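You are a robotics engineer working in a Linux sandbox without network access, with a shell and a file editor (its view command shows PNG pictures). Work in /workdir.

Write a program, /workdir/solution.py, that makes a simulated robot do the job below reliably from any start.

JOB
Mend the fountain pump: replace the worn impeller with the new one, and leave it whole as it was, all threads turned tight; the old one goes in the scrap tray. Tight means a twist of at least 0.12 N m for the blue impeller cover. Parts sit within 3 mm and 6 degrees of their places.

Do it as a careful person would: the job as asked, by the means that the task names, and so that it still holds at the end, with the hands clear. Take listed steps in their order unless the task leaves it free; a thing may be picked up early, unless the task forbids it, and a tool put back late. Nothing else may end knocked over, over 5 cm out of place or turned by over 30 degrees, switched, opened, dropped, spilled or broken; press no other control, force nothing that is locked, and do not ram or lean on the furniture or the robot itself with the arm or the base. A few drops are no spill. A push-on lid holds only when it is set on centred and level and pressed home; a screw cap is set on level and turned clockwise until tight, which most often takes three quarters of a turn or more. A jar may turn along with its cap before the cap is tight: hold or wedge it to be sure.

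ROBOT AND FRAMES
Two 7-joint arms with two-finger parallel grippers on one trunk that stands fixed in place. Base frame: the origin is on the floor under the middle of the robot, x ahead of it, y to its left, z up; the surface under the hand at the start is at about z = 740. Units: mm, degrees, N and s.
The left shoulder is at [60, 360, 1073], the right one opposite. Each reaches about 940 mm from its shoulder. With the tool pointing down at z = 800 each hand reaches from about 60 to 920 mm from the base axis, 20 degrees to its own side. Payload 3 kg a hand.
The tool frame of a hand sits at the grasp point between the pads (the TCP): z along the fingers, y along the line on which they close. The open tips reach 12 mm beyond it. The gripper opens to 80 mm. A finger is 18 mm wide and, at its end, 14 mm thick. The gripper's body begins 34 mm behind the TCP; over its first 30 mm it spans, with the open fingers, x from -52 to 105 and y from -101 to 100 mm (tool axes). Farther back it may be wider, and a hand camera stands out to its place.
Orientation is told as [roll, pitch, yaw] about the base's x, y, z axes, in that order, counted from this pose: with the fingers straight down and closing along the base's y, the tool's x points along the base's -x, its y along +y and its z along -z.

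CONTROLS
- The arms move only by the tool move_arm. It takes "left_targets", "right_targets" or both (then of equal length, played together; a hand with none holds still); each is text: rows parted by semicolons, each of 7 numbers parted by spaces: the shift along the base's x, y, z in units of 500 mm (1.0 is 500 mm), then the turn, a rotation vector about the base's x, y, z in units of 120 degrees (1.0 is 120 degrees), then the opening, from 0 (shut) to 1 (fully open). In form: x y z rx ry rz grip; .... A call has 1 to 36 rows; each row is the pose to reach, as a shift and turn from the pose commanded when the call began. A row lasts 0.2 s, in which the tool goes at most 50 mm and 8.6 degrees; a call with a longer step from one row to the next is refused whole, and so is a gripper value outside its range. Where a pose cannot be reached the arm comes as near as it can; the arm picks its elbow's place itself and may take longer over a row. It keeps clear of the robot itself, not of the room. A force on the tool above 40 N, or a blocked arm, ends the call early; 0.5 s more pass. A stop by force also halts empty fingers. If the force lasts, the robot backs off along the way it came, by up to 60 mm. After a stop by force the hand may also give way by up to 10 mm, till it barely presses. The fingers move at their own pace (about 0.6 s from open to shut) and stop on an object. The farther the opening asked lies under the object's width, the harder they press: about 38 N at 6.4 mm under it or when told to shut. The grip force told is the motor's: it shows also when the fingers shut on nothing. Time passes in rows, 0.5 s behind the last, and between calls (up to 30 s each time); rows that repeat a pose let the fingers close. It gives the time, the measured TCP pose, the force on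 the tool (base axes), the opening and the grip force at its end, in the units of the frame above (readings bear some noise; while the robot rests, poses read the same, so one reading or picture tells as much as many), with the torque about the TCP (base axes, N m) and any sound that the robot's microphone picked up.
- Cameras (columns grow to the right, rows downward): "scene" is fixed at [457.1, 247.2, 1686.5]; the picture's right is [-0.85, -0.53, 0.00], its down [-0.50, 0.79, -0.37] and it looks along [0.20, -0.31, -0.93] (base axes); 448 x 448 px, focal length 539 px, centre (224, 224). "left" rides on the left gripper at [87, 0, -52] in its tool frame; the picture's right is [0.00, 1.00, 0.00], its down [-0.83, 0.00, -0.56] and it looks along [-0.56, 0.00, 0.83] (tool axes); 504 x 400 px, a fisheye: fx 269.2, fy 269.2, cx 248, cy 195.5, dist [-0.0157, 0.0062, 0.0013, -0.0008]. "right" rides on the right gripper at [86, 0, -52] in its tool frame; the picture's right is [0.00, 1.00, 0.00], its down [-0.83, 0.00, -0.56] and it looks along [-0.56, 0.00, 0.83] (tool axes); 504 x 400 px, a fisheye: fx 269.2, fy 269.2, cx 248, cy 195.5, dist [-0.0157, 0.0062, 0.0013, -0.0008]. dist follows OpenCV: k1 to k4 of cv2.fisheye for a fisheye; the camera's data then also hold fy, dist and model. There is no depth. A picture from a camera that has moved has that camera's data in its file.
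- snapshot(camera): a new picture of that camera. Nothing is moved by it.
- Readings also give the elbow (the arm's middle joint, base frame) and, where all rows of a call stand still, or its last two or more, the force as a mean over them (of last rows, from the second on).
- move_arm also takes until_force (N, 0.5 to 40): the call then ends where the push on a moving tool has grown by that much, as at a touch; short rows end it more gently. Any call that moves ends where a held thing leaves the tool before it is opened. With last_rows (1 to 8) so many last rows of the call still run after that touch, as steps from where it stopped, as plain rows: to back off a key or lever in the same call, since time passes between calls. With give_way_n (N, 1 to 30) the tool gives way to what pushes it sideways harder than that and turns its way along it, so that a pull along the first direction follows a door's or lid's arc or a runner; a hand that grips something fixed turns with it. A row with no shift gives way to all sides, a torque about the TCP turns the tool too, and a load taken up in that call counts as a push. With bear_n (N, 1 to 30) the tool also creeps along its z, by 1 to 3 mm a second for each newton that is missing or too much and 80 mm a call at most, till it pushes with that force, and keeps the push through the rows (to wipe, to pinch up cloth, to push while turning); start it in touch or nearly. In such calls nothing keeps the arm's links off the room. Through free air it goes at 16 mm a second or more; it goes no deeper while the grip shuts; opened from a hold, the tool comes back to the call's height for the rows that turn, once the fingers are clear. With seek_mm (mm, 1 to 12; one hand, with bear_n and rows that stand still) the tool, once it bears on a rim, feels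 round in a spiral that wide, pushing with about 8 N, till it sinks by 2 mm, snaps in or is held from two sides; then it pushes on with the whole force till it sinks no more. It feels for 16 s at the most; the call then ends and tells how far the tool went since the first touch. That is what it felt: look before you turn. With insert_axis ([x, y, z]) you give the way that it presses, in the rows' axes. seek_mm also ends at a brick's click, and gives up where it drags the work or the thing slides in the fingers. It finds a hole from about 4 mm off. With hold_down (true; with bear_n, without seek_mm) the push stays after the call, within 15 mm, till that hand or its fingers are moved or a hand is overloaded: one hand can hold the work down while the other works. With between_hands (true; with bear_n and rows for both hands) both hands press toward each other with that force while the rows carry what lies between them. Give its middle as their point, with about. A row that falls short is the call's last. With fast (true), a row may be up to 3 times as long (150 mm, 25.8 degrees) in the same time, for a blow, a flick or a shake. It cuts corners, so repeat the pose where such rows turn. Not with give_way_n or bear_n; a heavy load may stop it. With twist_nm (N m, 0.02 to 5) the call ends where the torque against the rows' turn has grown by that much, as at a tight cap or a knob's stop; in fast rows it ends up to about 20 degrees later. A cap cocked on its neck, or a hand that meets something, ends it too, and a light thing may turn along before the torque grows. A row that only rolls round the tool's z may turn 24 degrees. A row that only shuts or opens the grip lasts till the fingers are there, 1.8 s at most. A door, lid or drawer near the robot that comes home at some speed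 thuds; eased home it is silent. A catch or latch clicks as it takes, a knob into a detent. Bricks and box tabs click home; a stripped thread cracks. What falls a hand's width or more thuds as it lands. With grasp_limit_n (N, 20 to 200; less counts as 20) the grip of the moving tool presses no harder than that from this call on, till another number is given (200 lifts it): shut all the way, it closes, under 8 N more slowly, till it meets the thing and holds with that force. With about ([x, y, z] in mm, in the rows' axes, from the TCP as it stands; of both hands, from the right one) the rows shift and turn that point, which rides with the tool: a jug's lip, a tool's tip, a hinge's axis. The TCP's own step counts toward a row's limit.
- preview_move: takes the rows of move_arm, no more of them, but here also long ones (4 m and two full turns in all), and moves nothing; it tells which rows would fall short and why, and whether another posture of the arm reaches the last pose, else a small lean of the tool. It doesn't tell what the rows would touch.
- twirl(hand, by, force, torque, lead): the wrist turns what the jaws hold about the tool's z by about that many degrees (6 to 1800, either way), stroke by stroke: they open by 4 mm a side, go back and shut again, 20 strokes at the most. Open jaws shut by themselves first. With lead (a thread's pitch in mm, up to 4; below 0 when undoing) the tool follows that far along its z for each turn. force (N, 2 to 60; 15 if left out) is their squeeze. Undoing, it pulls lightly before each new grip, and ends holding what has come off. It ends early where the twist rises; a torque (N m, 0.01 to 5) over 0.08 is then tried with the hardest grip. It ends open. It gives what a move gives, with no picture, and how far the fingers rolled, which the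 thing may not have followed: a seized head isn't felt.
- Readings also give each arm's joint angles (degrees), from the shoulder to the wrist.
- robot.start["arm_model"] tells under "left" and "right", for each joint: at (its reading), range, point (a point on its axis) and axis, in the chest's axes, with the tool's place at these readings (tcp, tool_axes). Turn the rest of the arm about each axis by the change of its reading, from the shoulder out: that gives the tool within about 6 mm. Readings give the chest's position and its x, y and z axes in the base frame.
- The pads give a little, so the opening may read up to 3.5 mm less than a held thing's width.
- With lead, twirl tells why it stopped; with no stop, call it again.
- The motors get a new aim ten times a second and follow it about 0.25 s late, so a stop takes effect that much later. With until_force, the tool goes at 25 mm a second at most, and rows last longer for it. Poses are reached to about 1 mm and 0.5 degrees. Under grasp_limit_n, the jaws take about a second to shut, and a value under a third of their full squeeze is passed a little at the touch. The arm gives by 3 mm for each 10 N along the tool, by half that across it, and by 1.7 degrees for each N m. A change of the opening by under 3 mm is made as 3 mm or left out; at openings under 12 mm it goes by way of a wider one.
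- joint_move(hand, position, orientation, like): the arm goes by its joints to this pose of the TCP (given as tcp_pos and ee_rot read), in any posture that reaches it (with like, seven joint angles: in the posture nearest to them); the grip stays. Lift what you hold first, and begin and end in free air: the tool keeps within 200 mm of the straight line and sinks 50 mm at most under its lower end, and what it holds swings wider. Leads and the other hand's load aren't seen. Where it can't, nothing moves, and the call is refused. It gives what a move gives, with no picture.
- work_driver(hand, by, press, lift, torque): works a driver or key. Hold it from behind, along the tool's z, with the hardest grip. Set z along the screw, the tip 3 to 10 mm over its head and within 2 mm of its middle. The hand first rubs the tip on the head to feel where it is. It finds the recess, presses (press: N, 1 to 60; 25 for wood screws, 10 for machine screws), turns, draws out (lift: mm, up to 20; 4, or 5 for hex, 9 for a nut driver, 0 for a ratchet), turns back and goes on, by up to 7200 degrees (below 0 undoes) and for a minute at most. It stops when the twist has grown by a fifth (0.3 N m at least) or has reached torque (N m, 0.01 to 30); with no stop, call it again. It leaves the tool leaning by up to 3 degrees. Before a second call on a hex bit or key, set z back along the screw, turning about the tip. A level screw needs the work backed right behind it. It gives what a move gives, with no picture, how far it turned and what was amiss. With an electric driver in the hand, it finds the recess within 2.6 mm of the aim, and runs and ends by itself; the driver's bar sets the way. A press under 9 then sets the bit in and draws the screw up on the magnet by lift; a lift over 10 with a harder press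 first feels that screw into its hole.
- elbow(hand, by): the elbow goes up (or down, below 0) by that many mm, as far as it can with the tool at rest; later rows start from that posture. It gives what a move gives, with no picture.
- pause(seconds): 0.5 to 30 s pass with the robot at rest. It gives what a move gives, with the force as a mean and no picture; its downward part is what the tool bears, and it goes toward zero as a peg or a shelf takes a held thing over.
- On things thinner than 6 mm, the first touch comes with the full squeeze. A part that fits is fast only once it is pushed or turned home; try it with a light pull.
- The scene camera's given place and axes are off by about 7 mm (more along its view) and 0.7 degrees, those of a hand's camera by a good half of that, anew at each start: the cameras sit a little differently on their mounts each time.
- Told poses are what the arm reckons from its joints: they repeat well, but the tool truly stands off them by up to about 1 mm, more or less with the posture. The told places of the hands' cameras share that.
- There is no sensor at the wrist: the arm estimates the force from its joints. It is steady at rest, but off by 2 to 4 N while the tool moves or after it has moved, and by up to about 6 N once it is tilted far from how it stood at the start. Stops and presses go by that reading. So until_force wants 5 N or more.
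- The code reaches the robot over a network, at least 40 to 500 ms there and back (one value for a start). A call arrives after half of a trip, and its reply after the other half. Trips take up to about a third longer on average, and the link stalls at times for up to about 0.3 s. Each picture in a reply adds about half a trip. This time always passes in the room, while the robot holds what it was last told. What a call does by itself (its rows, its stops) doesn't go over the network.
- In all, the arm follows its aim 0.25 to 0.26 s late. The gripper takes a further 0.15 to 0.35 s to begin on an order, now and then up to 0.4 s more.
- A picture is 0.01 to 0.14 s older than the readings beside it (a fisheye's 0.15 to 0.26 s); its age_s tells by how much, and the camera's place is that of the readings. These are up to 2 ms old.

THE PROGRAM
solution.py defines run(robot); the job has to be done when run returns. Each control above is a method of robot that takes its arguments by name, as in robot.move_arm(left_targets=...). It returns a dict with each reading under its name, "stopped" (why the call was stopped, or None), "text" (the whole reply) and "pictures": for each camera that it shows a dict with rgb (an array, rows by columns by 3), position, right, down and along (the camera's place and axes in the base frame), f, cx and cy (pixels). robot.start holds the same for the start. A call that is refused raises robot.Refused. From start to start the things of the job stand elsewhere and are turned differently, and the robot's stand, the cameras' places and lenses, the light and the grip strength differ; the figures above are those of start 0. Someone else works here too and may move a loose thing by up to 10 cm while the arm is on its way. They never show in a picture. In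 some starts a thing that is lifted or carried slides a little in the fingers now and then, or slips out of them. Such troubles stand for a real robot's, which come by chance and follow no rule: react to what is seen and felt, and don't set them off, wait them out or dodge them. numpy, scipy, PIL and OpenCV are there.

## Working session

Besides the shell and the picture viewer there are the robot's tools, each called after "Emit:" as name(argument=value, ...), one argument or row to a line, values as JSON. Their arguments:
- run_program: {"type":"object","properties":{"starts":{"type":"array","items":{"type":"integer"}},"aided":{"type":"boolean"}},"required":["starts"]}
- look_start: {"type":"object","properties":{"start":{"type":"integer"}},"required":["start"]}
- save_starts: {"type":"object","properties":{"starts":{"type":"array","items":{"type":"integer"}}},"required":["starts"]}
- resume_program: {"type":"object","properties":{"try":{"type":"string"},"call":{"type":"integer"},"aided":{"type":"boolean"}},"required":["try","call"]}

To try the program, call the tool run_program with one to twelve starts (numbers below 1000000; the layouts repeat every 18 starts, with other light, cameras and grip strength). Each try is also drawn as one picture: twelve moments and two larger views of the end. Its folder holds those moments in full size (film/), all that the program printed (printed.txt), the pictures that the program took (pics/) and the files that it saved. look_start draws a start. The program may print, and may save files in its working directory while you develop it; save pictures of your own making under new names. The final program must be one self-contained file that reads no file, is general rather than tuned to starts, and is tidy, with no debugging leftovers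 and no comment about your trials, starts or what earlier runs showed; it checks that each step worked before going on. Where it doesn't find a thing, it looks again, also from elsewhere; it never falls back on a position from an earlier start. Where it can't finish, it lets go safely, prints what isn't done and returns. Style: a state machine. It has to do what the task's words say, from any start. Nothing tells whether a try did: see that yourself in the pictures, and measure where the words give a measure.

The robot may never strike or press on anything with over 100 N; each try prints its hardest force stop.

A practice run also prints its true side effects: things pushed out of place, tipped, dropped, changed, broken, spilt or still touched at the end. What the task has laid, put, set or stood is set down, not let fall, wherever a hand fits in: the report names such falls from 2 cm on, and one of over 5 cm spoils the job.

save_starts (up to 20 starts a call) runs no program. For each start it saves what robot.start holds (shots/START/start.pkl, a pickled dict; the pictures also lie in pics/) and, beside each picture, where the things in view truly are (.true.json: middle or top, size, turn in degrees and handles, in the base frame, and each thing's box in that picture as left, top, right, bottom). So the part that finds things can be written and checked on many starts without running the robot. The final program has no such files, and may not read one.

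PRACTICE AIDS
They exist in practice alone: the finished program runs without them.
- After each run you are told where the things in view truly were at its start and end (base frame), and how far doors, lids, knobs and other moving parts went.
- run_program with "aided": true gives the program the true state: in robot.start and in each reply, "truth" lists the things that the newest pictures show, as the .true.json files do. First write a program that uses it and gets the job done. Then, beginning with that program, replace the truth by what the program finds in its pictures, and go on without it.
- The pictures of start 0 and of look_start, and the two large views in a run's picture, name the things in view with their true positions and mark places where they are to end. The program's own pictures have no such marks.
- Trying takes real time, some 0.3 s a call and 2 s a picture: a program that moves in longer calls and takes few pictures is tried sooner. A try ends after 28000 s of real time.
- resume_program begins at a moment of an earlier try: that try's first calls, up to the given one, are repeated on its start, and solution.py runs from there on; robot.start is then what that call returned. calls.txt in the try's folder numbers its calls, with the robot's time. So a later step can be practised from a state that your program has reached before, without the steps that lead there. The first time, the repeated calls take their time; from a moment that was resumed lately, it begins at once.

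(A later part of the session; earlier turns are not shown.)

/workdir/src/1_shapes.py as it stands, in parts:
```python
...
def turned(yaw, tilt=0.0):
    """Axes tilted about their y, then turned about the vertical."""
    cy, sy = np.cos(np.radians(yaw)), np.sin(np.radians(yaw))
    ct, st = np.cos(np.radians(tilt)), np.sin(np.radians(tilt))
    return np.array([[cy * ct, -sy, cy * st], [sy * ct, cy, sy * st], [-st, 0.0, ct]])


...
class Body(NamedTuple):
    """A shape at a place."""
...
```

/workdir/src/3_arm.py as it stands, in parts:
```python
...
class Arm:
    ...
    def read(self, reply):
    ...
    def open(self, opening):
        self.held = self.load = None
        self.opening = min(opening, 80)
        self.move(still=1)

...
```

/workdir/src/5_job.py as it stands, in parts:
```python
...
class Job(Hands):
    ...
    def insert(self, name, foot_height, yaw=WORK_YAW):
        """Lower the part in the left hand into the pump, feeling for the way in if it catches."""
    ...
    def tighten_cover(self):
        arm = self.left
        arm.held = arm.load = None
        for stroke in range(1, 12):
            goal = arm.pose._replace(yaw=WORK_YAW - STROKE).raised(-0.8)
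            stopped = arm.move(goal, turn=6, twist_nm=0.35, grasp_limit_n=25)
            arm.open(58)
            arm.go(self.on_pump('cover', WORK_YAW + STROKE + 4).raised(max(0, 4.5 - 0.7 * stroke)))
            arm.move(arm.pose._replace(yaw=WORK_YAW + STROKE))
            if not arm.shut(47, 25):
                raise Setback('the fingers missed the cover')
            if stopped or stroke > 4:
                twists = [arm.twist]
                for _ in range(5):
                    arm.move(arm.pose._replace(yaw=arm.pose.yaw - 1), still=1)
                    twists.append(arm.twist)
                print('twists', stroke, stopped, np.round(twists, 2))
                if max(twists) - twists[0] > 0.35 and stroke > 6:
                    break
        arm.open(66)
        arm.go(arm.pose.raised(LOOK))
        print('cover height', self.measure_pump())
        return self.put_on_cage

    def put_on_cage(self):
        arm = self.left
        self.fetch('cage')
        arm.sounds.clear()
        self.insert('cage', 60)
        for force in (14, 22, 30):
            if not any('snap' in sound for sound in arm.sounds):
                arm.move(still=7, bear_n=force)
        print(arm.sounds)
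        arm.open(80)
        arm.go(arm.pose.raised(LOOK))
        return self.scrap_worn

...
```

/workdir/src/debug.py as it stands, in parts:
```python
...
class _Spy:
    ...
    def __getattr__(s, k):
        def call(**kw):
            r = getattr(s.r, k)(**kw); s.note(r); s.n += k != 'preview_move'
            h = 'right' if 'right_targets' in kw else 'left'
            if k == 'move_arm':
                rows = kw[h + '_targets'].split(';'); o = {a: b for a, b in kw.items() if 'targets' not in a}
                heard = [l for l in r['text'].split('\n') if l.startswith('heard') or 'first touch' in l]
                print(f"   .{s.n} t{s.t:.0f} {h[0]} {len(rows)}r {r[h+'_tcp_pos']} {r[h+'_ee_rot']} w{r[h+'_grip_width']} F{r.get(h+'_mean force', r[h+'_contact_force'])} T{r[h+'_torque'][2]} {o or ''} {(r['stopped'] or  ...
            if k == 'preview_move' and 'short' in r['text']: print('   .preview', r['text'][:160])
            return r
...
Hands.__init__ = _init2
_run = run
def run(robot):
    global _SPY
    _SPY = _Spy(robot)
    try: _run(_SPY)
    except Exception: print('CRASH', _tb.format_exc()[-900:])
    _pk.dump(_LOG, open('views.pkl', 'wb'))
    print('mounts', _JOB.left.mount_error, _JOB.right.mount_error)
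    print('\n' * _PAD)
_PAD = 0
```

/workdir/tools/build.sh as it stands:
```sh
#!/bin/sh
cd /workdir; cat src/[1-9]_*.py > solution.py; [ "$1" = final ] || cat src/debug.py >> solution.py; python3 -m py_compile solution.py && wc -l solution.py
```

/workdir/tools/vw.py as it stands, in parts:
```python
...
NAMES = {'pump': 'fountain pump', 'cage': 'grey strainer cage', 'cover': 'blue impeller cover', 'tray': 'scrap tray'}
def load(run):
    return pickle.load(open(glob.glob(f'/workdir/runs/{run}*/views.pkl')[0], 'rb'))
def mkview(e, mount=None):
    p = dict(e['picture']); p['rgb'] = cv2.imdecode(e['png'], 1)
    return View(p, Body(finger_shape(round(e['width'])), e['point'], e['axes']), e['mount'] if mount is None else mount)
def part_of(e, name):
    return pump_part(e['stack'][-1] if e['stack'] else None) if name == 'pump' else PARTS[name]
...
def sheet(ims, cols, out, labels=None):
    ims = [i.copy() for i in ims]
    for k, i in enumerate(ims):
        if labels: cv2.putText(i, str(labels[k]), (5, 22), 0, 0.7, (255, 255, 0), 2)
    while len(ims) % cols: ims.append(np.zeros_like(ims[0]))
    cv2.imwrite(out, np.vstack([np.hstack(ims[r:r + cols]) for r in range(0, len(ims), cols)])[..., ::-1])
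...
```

View /workdir/view/v.png

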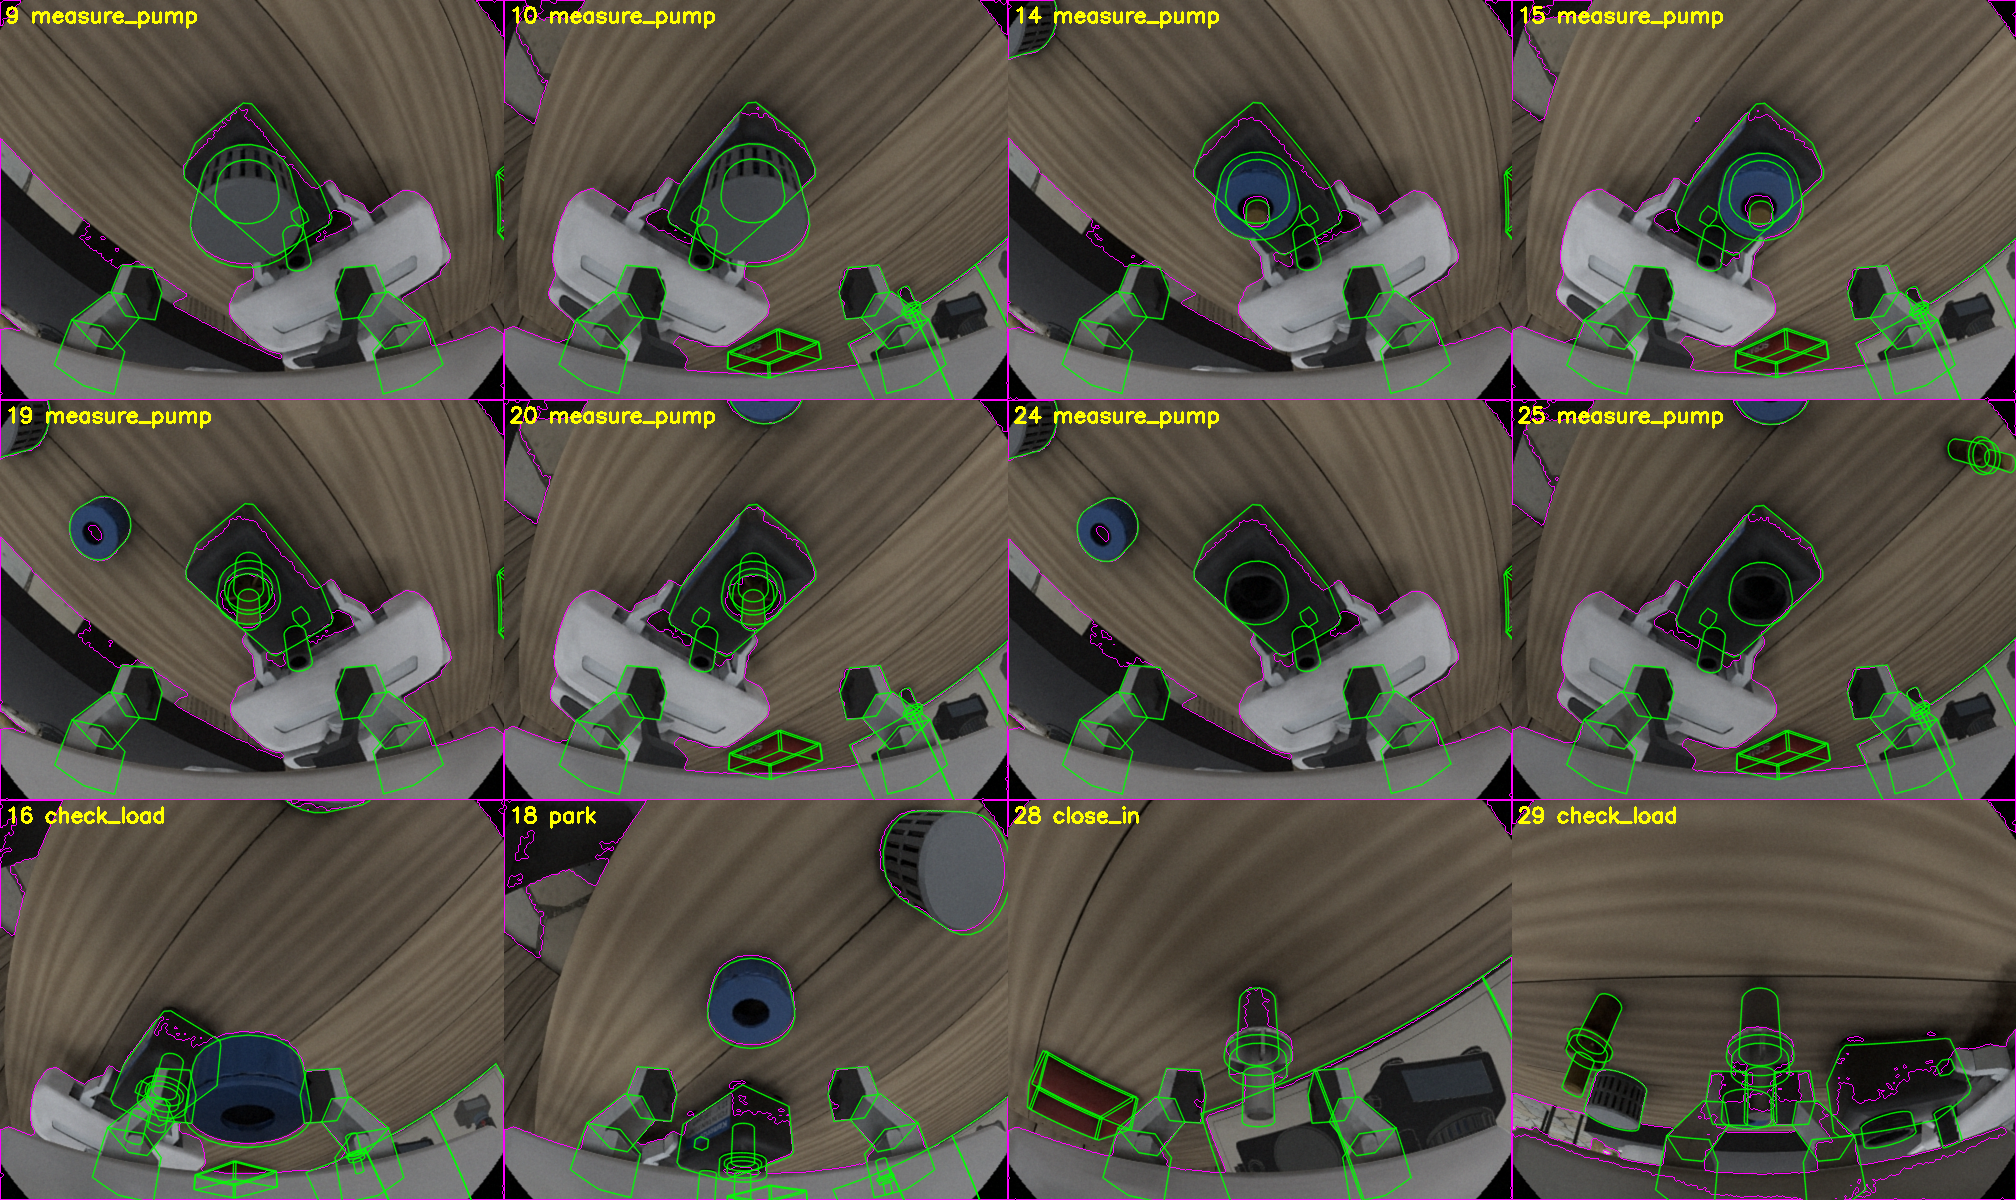

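```bash
cd /workdir; python3 - <<'E'
p='src/debug.py'; s=open(p).read()
a=s.index("_run = run")
s=s[:a]+'''_run = run
_print = print; _TXT = []; _SUM = []
def print(*a):
    line = ' '.join(str(x) for x in a).replace('.0,', ',').replace('.0]', ']').replace(', ', ' '); _TXT.append(line)
    if not line.startswith((' ', '==')): _SUM.append(f'@{_SPY.n} {line}')
def run(robot):
    global _SPY
    _SPY = _Spy(robot)
    try: _run(_SPY)
    except Setback as e: print('SETBACK', e)
    except Exception: print('CRASH', _tb.format_exc()[-500:])
    _pk.dump(_LOG, open('views.pkl', 'wb'))
    print('  mounts', _JOB.left.mount_error, _JOB.right.mount_error)
    open('log.txt', 'w').write('\\n'.join(_TXT) + '\\n')
    _print('\\n'.join(_SUM)[-900:])
'''
s=s.replace("(r['stopped'] or '')[:100]","(r['stopped'] or '').split('): ')[-1][:46]").replace("{o or ''}","{' '.join(f'{a}={b}' for a, b in o.items())}")
open(p,'w').write(s)
p='src/5_job.py'; s=open(p).read()
s=s.replace("print('twists'","print('  twists'").replace("print('cover height'","print('  cover height'").replace("print(arm.sounds)","print('  ', arm.sounds)")
open(p,'w').write(s)
E
tools/build.sh
```

```text
1199 solution.py
```

Emit:
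run_program(
  starts=[0,2,3,4,5,6,7,8],
  aided=true,
)

```text
start 0: the program ran to its end; ended at 568 s after 404 calls; force stops 0; side effects: none; picture: runs/022_start0/film.png
truly, at the start (base frame, mm): fountain pump middle [624.0, 87.0, 784.0], turned -93.0 degrees; new impeller middle [717.0, 59.0, 773.0], turned -88.0 degrees; blue impeller cover middle [625.0, 109.0, 810.0], turned -93.0 degrees; grey strainer cage middle [625.0, 109.0, 819.0], turned -93.0 degrees; scrap tray top [655.0, -156.0, 744.0], turned -77.0 degrees; scrap tray middle [655.0, -156.0, 757.0], turned -77.0 degrees; leaflet middle [938.0, -19.0, 873.0], turned -91.0 degrees
truly, at the end (base frame, mm): fountain pump middle [624.0, 88.0, 784.0], turned -93.0 degrees; blue impeller cover middle [625.0, 110.0, 810.0], turned -36.0 degrees; grey strainer cage middle [625.0, 110.0, 819.0], turned -98.0 degrees; worn impeller middle [656.0, -155.0, 777.0], turned -90.0 degrees; scrap tray top [655.0, -156.0, 744.0], turned -77.0 degrees; scrap tray middle [655.0, -156.0, 757.0], turned -77.0 degrees

start 2: the program ran to its end; ended at 257 s after 185 calls; force stops 0; side effects: fp body is still touched; picture: runs/022_start2/film.png
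truly, at the start (base frame, mm): fountain pump middle [715.0, 73.0, 784.0], turned -55.0 degrees; new impeller middle [723.0, 339.0, 773.0], turned -6.0 degrees; blue impeller cover middle [702.0, 91.0, 810.0], turned -55.0 degrees; grey strainer cage middle [702.0, 91.0, 819.0], turned -55.0 degrees; scrap tray top [720.0, -93.0, 744.0], turned -175.0 degrees; scrap tray middle [720.0, -93.0, 757.0], turned -175.0 degrees
truly, at the end (base frame, mm): fountain pump middle [481.0, 15.0, 784.0], turned -91.0 degrees; new impeller middle [534.0, 174.0, 774.0], turned -70.0 degrees; blue impeller cover middle [405.0, 139.0, 752.0], turned 97.0 degrees; grey strainer cage middle [421.0, 270.0, 761.0], turned -50.0 degrees; worn impeller middle [541.0, 228.0, 773.0], turned -50.0 degrees; scrap tray top [720.0, -93.0, 744.0], turned -175.0 degrees; scrap tray middle [720.0, -93.0, 757.0], turned -175.0 degrees; leaflet middle [916.0, -31.0, 873.0], turned -90.0 degrees
@179 SETBACK the new impeller slipped out of the fingers

start 3: the program ran to its end; ended at 296 s after 193 calls; force stops 0; side effects: fp body is still touched; fp impeller is still touched; picture: runs/022_start3/film.png
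truly, at the start (base frame, mm): fountain pump middle [686.0, -125.0, 784.0], turned -112.0 degrees; new impeller middle [724.0, 10.0, 773.0], turned -26.0 degrees; blue impeller cover middle [694.0, -104.0, 810.0], turned -112.0 degrees; grey strainer cage middle [694.0, -104.0, 819.0], turned -112.0 degrees; scrap tray top [710.0, -335.0, 744.0], turned -90.0 degrees; scrap tray middle [710.0, -335.0, 757.0], turned -90.0 degrees
truly, at the end (base frame, mm): fountain pump middle [479.0, 16.0, 784.0], turned -91.0 degrees; new impeller middle [478.0, 35.0, 831.0], turned -66.0 degrees; blue impeller cover middle [405.0, 141.0, 752.0], turned 96.0 degrees; grey strainer cage middle [419.0, 272.0, 761.0], turned -51.0 degrees; worn impeller middle [539.0, 230.0, 773.0], turned -51.0 degrees; scrap tray top [710.0, -335.0, 744.0], turned -90.0 degrees; scrap tray middle [710.0, -335.0, 757.0], turned -90.0 degrees; leaflet middle [887.0, 17.0, 873.0], turned -87.0 degrees
@187 SETBACK the new impeller does not go in

start 4: the program ran to its end; ended at 562 s after 398 calls; force stops 0; side effects: none; picture: runs/022_start4/film.png
truly, at the start (base frame, mm): fountain pump middle [731.0, 115.0, 784.0], turned -114.0 degrees; new impeller middle [870.0, 254.0, 773.0], turned -125.0 degrees; blue impeller cover middle [740.0, 136.0, 810.0], turned -114.0 degrees; grey strainer cage middle [740.0, 136.0, 819.0], turned -114.0 degrees; scrap tray top [710.0, -135.0, 744.0], turned -90.0 degrees; scrap tray middle [710.0, -135.0, 757.0], turned -90.0 degrees; leaflet middle [930.0, -15.0, 873.0], turned -85.0 degrees
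truly, at the end (base frame, mm): fountain pump middle [480.0, 13.0, 784.0], turned -95.0 degrees; blue impeller cover middle [482.0, 35.0, 810.0], turned -83.0 degrees; grey strainer cage middle [482.0, 35.0, 819.0], turned -95.0 degrees; worn impeller middle [589.0, 125.0, 773.0], turned -61.0 degrees; scrap tray top [710.0, -135.0, 744.0], turned -90.0 degrees; scrap tray middle [710.0, -135.0, 757.0], turned -90.0 degrees; leaflet middle [930.0, -15.0, 873.0], turned -85.0 degrees
@387 SETBACK the worn impeller slipped out of the fingers

start 5: the program ran to its end; ended at 574 s after 381 calls; force stops 0; side effects: none; picture: runs/022_start5/film.png
truly, at the start (base frame, mm): fountain pump middle [762.0, -37.0, 784.0], turned -56.0 degrees; new impeller middle [667.0, 20.0, 773.0], turned -24.0 degrees; grey strainer cage middle [750.0, -19.0, 819.0], turned -56.0 degrees; scrap tray top [760.0, -235.0, 744.0], turned -90.0 degrees; scrap tray middle [760.0, -235.0, 757.0], turned -90.0 degrees
truly, at the end (base frame, mm): fountain pump middle [762.0, -37.0, 784.0], turned -56.0 degrees; blue impeller cover middle [749.0, -18.0, 810.0], turned -48.0 degrees; grey strainer cage middle [749.0, -18.0, 819.0], turned -60.0 degrees; worn impeller middle [759.0, -234.0, 777.0], turned -47.0 degrees; scrap tray top [760.0, -235.0, 744.0], turned -90.0 degrees; scrap tray middle [760.0, -235.0, 757.0], turned -90.0 degrees

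start 6: the program ran to its end; ended at 677 s after 400 calls; force stops 0; side effects: none; picture: runs/022_start6/film.png
truly, at the start (base frame, mm): fountain pump middle [663.0, 135.0, 784.0], turned -139.0 degrees; new impeller middle [761.0, 177.0, 773.0], turned 80.0 degrees; blue impeller cover middle [680.0, 149.0, 810.0], turned -139.0 degrees; grey strainer cage middle [680.0, 149.0, 819.0], turned -139.0 degrees; scrap tray top [710.0, -235.0, 744.0], turned -90.0 degrees; scrap tray middle [710.0, -235.0, 757.0], turned -90.0 degrees; leaflet middle [939.0, -24.0, 873.0], turned -90.0 degrees
truly, at the end (base frame, mm): fountain pump middle [663.0, 135.0, 784.0], turned -139.0 degrees; blue impeller cover middle [680.0, 150.0, 810.0], turned -132.0 degrees; grey strainer cage middle [680.0, 150.0, 819.0], turned -141.0 degrees; worn impeller middle [710.0, -234.0, 777.0], turned -50.0 degrees; scrap tray top [710.0, -235.0, 744.0], turned -90.0 degrees; scrap tray middle [710.0, -235.0, 757.0], turned -90.0 degrees

start 7: the program ran to its end; ended at 663 s after 408 calls; force stops 0; side effects: none; picture: runs/022_start7/film.png
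truly, at the start (base frame, mm): fountain pump middle [720.0, -85.0, 784.0], turned -32.0 degrees; new impeller middle [727.0, 59.0, 773.0], turned 85.0 degrees; blue impeller cover middle [701.0, -73.0, 810.0], turned -32.0 degrees; grey strainer cage middle [701.0, -73.0, 819.0], turned -32.0 degrees; scrap tray top [760.0, -335.0, 744.0], turned -90.0 degrees; scrap tray middle [760.0, -335.0, 757.0], turned -90.0 degrees
truly, at the end (base frame, mm): fountain pump middle [721.0, -85.0, 784.0], turned -32.0 degrees; blue impeller cover middle [701.0, -73.0, 810.0], turned -24.0 degrees; grey strainer cage middle [701.0, -73.0, 819.0], turned -34.0 degrees; worn impeller middle [759.0, -335.0, 777.0], turned -45.0 degrees; scrap tray top [760.0, -335.0, 744.0], turned -90.0 degrees; scrap tray middle [760.0, -335.0, 757.0], turned -90.0 degrees

start 8: the program ran to its end; ended at 46 s after 33 calls; force stops 0; side effects: fp cage is still touched; picture: runs/022_start8/film.png
truly, at the start (base frame, mm): fountain pump middle [690.0, 62.0, 784.0], turned -109.0 degrees; new impeller middle [631.0, 187.0, 773.0], turned 148.0 degrees; blue impeller cover middle [697.0, 84.0, 810.0], turned -109.0 degrees; grey strainer cage middle [697.0, 84.0, 819.0], turned -109.0 degrees; scrap tray top [710.0, -135.0, 744.0], turned -90.0 degrees; scrap tray middle [710.0, -135.0, 757.0], turned -90.0 degrees
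truly, at the end (base frame, mm): fountain pump middle [494.0, 29.0, 792.0], turned -93.0 degrees; new impeller middle [631.0, 187.0, 773.0], turned 148.0 degrees; blue impeller cover middle [485.0, 52.0, 816.0], turned -93.0 degrees; grey strainer cage middle [482.0, 52.0, 824.0], turned -94.0 degrees; scrap tray top [710.0, -135.0, 744.0], turned -90.0 degrees; scrap tray middle [710.0, -135.0, 757.0], turned -90.0 degrees
@32 SETBACK the left hand did not get to its pose
```

```bash
cd /workdir; tail -9 runs/022_start8/log.txt | cut -c1-170; echo; tail -9 runs/022_start3/log.txt | cut -c1-250; echo;  tail -6 runs/022_start2/log.txt | cut -c1-170; echo; tail -5 runs/022_start4/log.txt | cut -c1-170; grep -h "twists\|cover height" runs/022_start*/log.txt | sed 's/stopped in row \([0-9]*\).*one/row\1/'
```

```text
  see pump v[6] q0.39 n7 NOT FOUND err [-0.1 -1.3  0. ] yaw 0.7 tilt 0/0 true [690 62 784]
   .26 t38 l 3r [697.4 83.5 826.3] [0 0 -105] w57.7 F[2.22 0.94 1.62] T0.0 grasp_limit_n=200  
   .27 t39 l 2r [697.4 82.9 837.3] [0 0.2 -105] w57.7 F[0.8 1.6 -5.1] T0.05   
  load pump v7 q0.43 d[ 2.3  3.1 -8.7] err [-0.8 -3.6  5.7] yaw 0.0 tilt 9/0 true [690 62 795]
   .30 t44 l 9r [484.6 38.8 843.7] [2 -0.5 -85.7] w58.5 F[9.4 0.6 11.4] T0.08   
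   .31 t44 l 1r [484.4 38.8 843.7] [1.7 -0.4 -86.1] w58.5 F[16.5 1 20.9] T0.04   
   .32 t46 l 1r [479.8 38 840.8] [-0.5 0.2 -86.7] w59.9 F[11.2 -4 32.7] T-0.09   
SETBACK the left hand did not get to its pose
  mounts [-5.   3.2  5.6] [1.3 1.2 3.8]

  load new impeller v29 q0.55 d[ 10.8   8.6 -28.8] err [-1.2  3.   4. ] yaw 0.0 tilt 29/7 true [530 149 774]
   .182 t285 l 3r [528.7 155.3 883.9] [0.1 -0.2 -89.8] w11.4 F[-0.1 0.4 -1.8] T-0.08   
   .183 t287 l 7r [478.7 40.3 884.4] [0.1 -0.2 -89.9] w11.4 F[-1.7 1.6 0.4] T-0.04   
   .184 t288 l 2r [479.4 39.3 883.8] [0.1 -0.2 -89.8] w11.4 F[-1.4 2.1 0.4] T-0.08   
   .185 t290 l 21r [480.5 40.5 880.3] [0 -0.2 -89.9] w11.4 F[-1.6 1.6 0.8] T-0.08 until_force=6 the force on the tool changed by as much as wa 
   .186 t291 l 20r [480.2 40 880.3] [0 -0.2 -89.9] w11.4 F[-0.8 0.3 -0.3] T-0.08 until_force=6 the force on the tool changed by as much as wa 
   .187 t296 l 2r [477.5 39.2 866.7] [0.4 0.1 -90.1] w11.4 F[-0.53 1.99 6.22] T-0.11 bear_n=8 seek_mm=6 insert_axis=[0 0 -1] it sank and bears again or is held from two s ['the left tool went since the first touch: [-2.7 -0.7 -13.2]']
SETBACK the new impeller does not go in
  mounts [-1.7  2.9  7.5] [-0.8 -0.2 -3.3]

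  see new impeller v[28] q0.43 n8 NOT FOUND err [-1.4  1.3  0. ] yaw 0.0 tilt 0/0 true [723 339 773]
   .177 t253 l 3r [722.9 339.2 800] [0 0.1 -45.1] w11.5 F[-0.71 0.25 3.93] T0.08 grasp_limit_n=200  
   .178 t254 l 2r [722.7 339.5 809.3] [0 0.2 -45.1] w11.6 F[-0.9 1.8 1.2] T-0.25   
   .179 t257 l 11r [530.5 153 810.8] [0.2 0.4 -90.4] w0.0 F[1 0.8 1.6] T-0.03   
SETBACK the new impeller slipped out of the fingers
  mounts [-4.2 -2.4  6.9] [-0.6  1.6  0.3]

   .385 t556 r 2r [540.7 229.1 809.7] [0 0 0.1] w11.5 F[-0.4 1.2 -0.8] T-0.3   
   .386 t560 r 3r [540.9 229.6 880] [0 0 0.1] w11.5 F[-0.1 2.5 -2.5] T-0.25   
   .387 t562 r 17r [605.6 89 879.9] [0.2 -0.1 0.2] w0.0 F[0.2 2.3 -0.4] T-0.33  the held thing left the tool; the commanded po 
SETBACK the worn impeller slipped out of the fingers
  mounts [-2.2 -1.2  5.1] [-2.2  1.3  2.3]
  twists 2 row14 [ 0.1  0.1  0.1  0.   0.  -0. ]
  twists 5 None [-0.   0.  -0.  -0.   0.   0.1]
  twists 6 None [0.  0.2 0.1 0.3 0.3 0.5]
  twists 7 None [-0.1  0.2  0.5  0.5  0.4  0.4]
  cover height -3.0632415316050583
  twists 5 None [-0.  -0.  -0.  -0.1 -0.1 -0.1]
  twists 6 row14 [-0.2 -0.1 -0.  -0.1 -0.   0.1]
  twists 7 row3 [0.1 0.1 0.2 0.2 0.  0.1]
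  twists 8 row3 [-0.1  0.   0.   0.1  0.1  0.1]
  twists 9 row3 [-0.2 -0.  -0.1  0.1  0.  -0. ]
  twists 10 row3 [0.  0.2 0.2 0.2 0.2 0.1]
  twists 11 row7 [-0.1 -0.1  0.1  0.   0.1  0.1]
  cover height -3.938857190875183
  twists 5 None [-0.2 -0.1 -0.1 -0.1 -0.  -0.1]
  twists 6 row15 [-0.1  0.1  0.1  0.1  0.   0. ]
  twists 7 row2 [-0.1  0.   0.1  0.1  0.1  0.3]
  cover height -4.44151525995062
  twists 5 None [ 0.2 -0.   0.  -0.   0.   0. ]
  twists 6 row15 [-0.1  0.1  0.2  0.1  0.   0.1]
  twists 7 row3 [0.1 0.1 0.2 0.2 0.1 0.2]
  twists 8 row3 [0.1 0.1 0.1 0.1 0.3 0.3]
  twists 9 row3 [0.  0.1 0.3 0.2 0.2 0.2]
  twists 10 row4 [0.  0.1 0.2 0.1 0.3 0.5]
  cover height -4.454829147556779
  twists 5 None [0.3 0.3 0.2 0.2 0.1 0.2]
  twists 6 row14 [0.2 0.4 0.4 0.4 0.5 0.4]
  twists 7 row3 [0.1 0.3 0.2 0.3 0.2 0.3]
  twists 8 row3 [0.1 0.3 0.4 0.3 0.3 0.3]
  twists 9 row3 [0.2 0.4 0.4 0.3 0.3 0.3]
  twists 10 row3 [0.2 0.4 0.4 0.4 0.3 0.4]
  twists 11 row3 [0.2 0.3 0.3 0.4 0.4 0.5]
  cover height -3.3634065991169564
```

```bash
cd /workdir; cat > /tmp/a.py <<'E'
import sys; sys.path.insert(0,'/workdir/tools')
from vw import *
ims=[]
for run in ['021_start1','022_start0','022_start2','022_start3','022_start4','022_start5','022_start6','022_start7']:
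    log=load(run)
    a=[i for i,e in enumerate(log) if e['caller']=='measure_pump' and not e['stack']][0]
    b=[i for i,e in enumerate(log) if e['caller']=='close_in' and not e['stack']][1]
    col=[]
    for i in (a,b):
        v=mkview(log[i]); sl=np.s_[80:290,150:350] if i==a else np.s_[140:300,175:325]
        rgb=np.clip((v.picture['rgb']/255.)**0.6*1.25*255,0,255).astype(np.uint8)
        br=cv2.applyColorMap(np.clip(v.brightness*255,0,255).astype(np.uint8),cv2.COLORMAP_TURBO)[...,::-1]
        col+= [cv2.resize(x[sl],(250,262),interpolation=cv2.INTER_CUBIC) for x in (rgb,br)]
    ims.append(np.vstack(col))
cv2.imwrite('/workdir/view/v.png',np.hstack(ims)[...,::-1])
E
python3 /tmp/a.py
```

```text
(no output)
```

View /workdir/view/v.png

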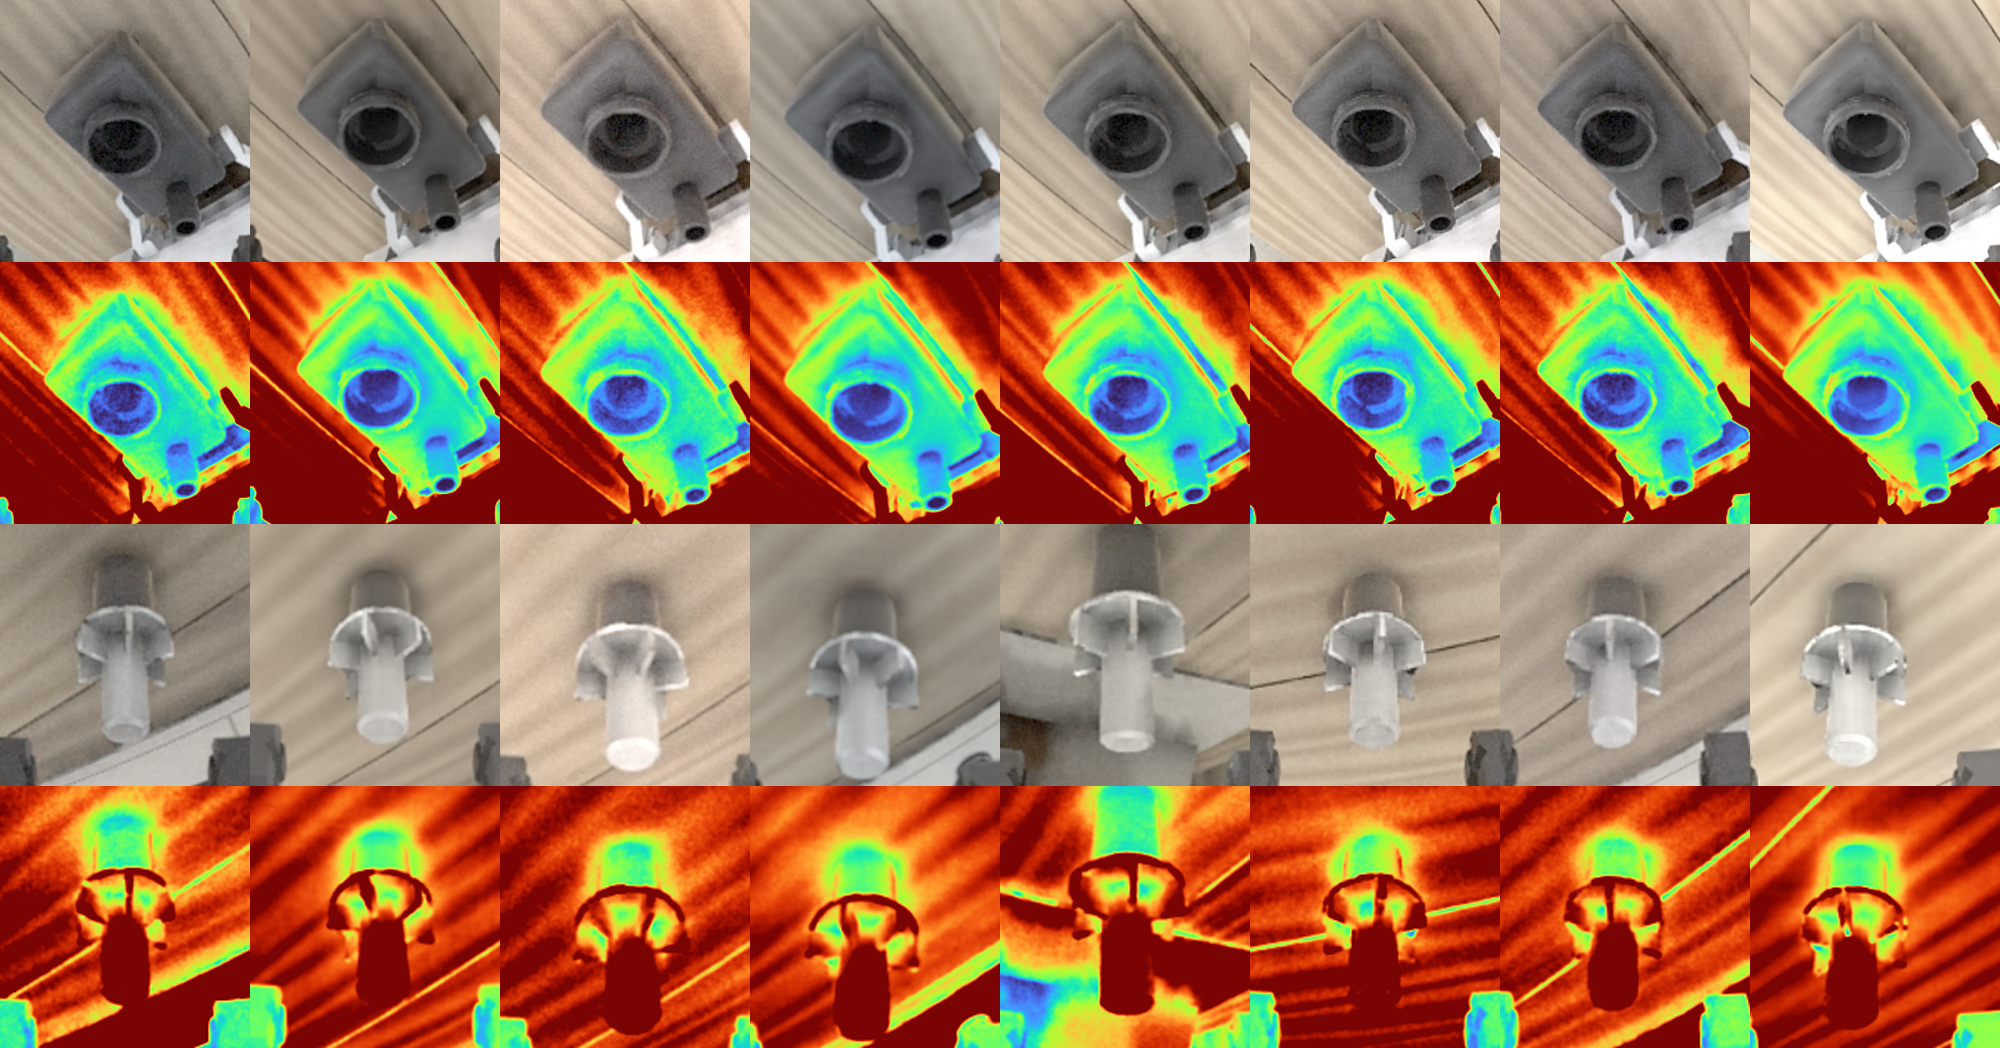

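```bash
cd /workdir; cat >> tools/vw.py <<'E'
def true_body(e, name):
    t = e['truth'].get(NAMES.get(name, name))
    if t is None or NAMES.get(name, name) not in e['fresh'] or t['tilt'] > 3: return None
    shape = part_of(e, name).shape; ax = turned(t['yaw'])
    if name == 'pump': return Body(shape, np.r_[np.array(t['centre'][:2]) - 22.3 * ax[:2, 0], t['foot_top_z'][0]], ax)
    return Body(shape, np.r_[t['centre'][:2], t['foot_top_z'][0]], ax)
RUNS = ['021_start1','022_start0','022_start2','022_start3','022_start4','022_start5','022_start6','022_start7']
E
cat > /tmp/a.py <<'E'
import sys; sys.path.insert(0,'/workdir/tools')
from vw import *
ims=[]
for run in RUNS[:4]:
    log=load(run)
    a=[i for i,e in enumerate(log) if e['caller']=='measure_pump' and e['stack'][-1:]==['cover']][0]
    b=[i for i,e in enumerate(log) if e['caller']=='park'][1]
    c=[i for i,e in enumerate(log) if e['caller']=='measure_pump' and e['stack'][-1:]==['worn impeller']][0]
    d=[i for i,e in enumerate(log) if e['caller']=='park'][2]
    for i,sl in ((a,np.s_[205,190:310]),(b,np.s_[140:260,248]),(c,np.s_[150:250,248]),(d,np.s_[130:240,248])):
        v=mkview(log[i]); rgb=cv2.GaussianBlur(v.picture['rgb'].astype(np.float32),(0,0),.7); w=np.median(rgb[60:110,150:350].reshape(-1,3),0)
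        p=(rgb/w)[sl]; im=np.full((260,500,3),255,np.uint8)
        for k,col in enumerate([(255,0,0),(0,160,0),(0,0,255)]): cv2.polylines(im,[np.c_[np.arange(len(p))*4,250-p[:,k]*160].astype(np.int32)],False,col,1)
        cv2.line(im,(0,250),(500,250),(0,0,0)); cv2.line(im,(0,90),(500,90),(200,200,200)); ims.append(im)
sheet(ims,4,'/workdir/view/v.png')
E
python3 /tmp/a.py
```

```text
(no output)
```

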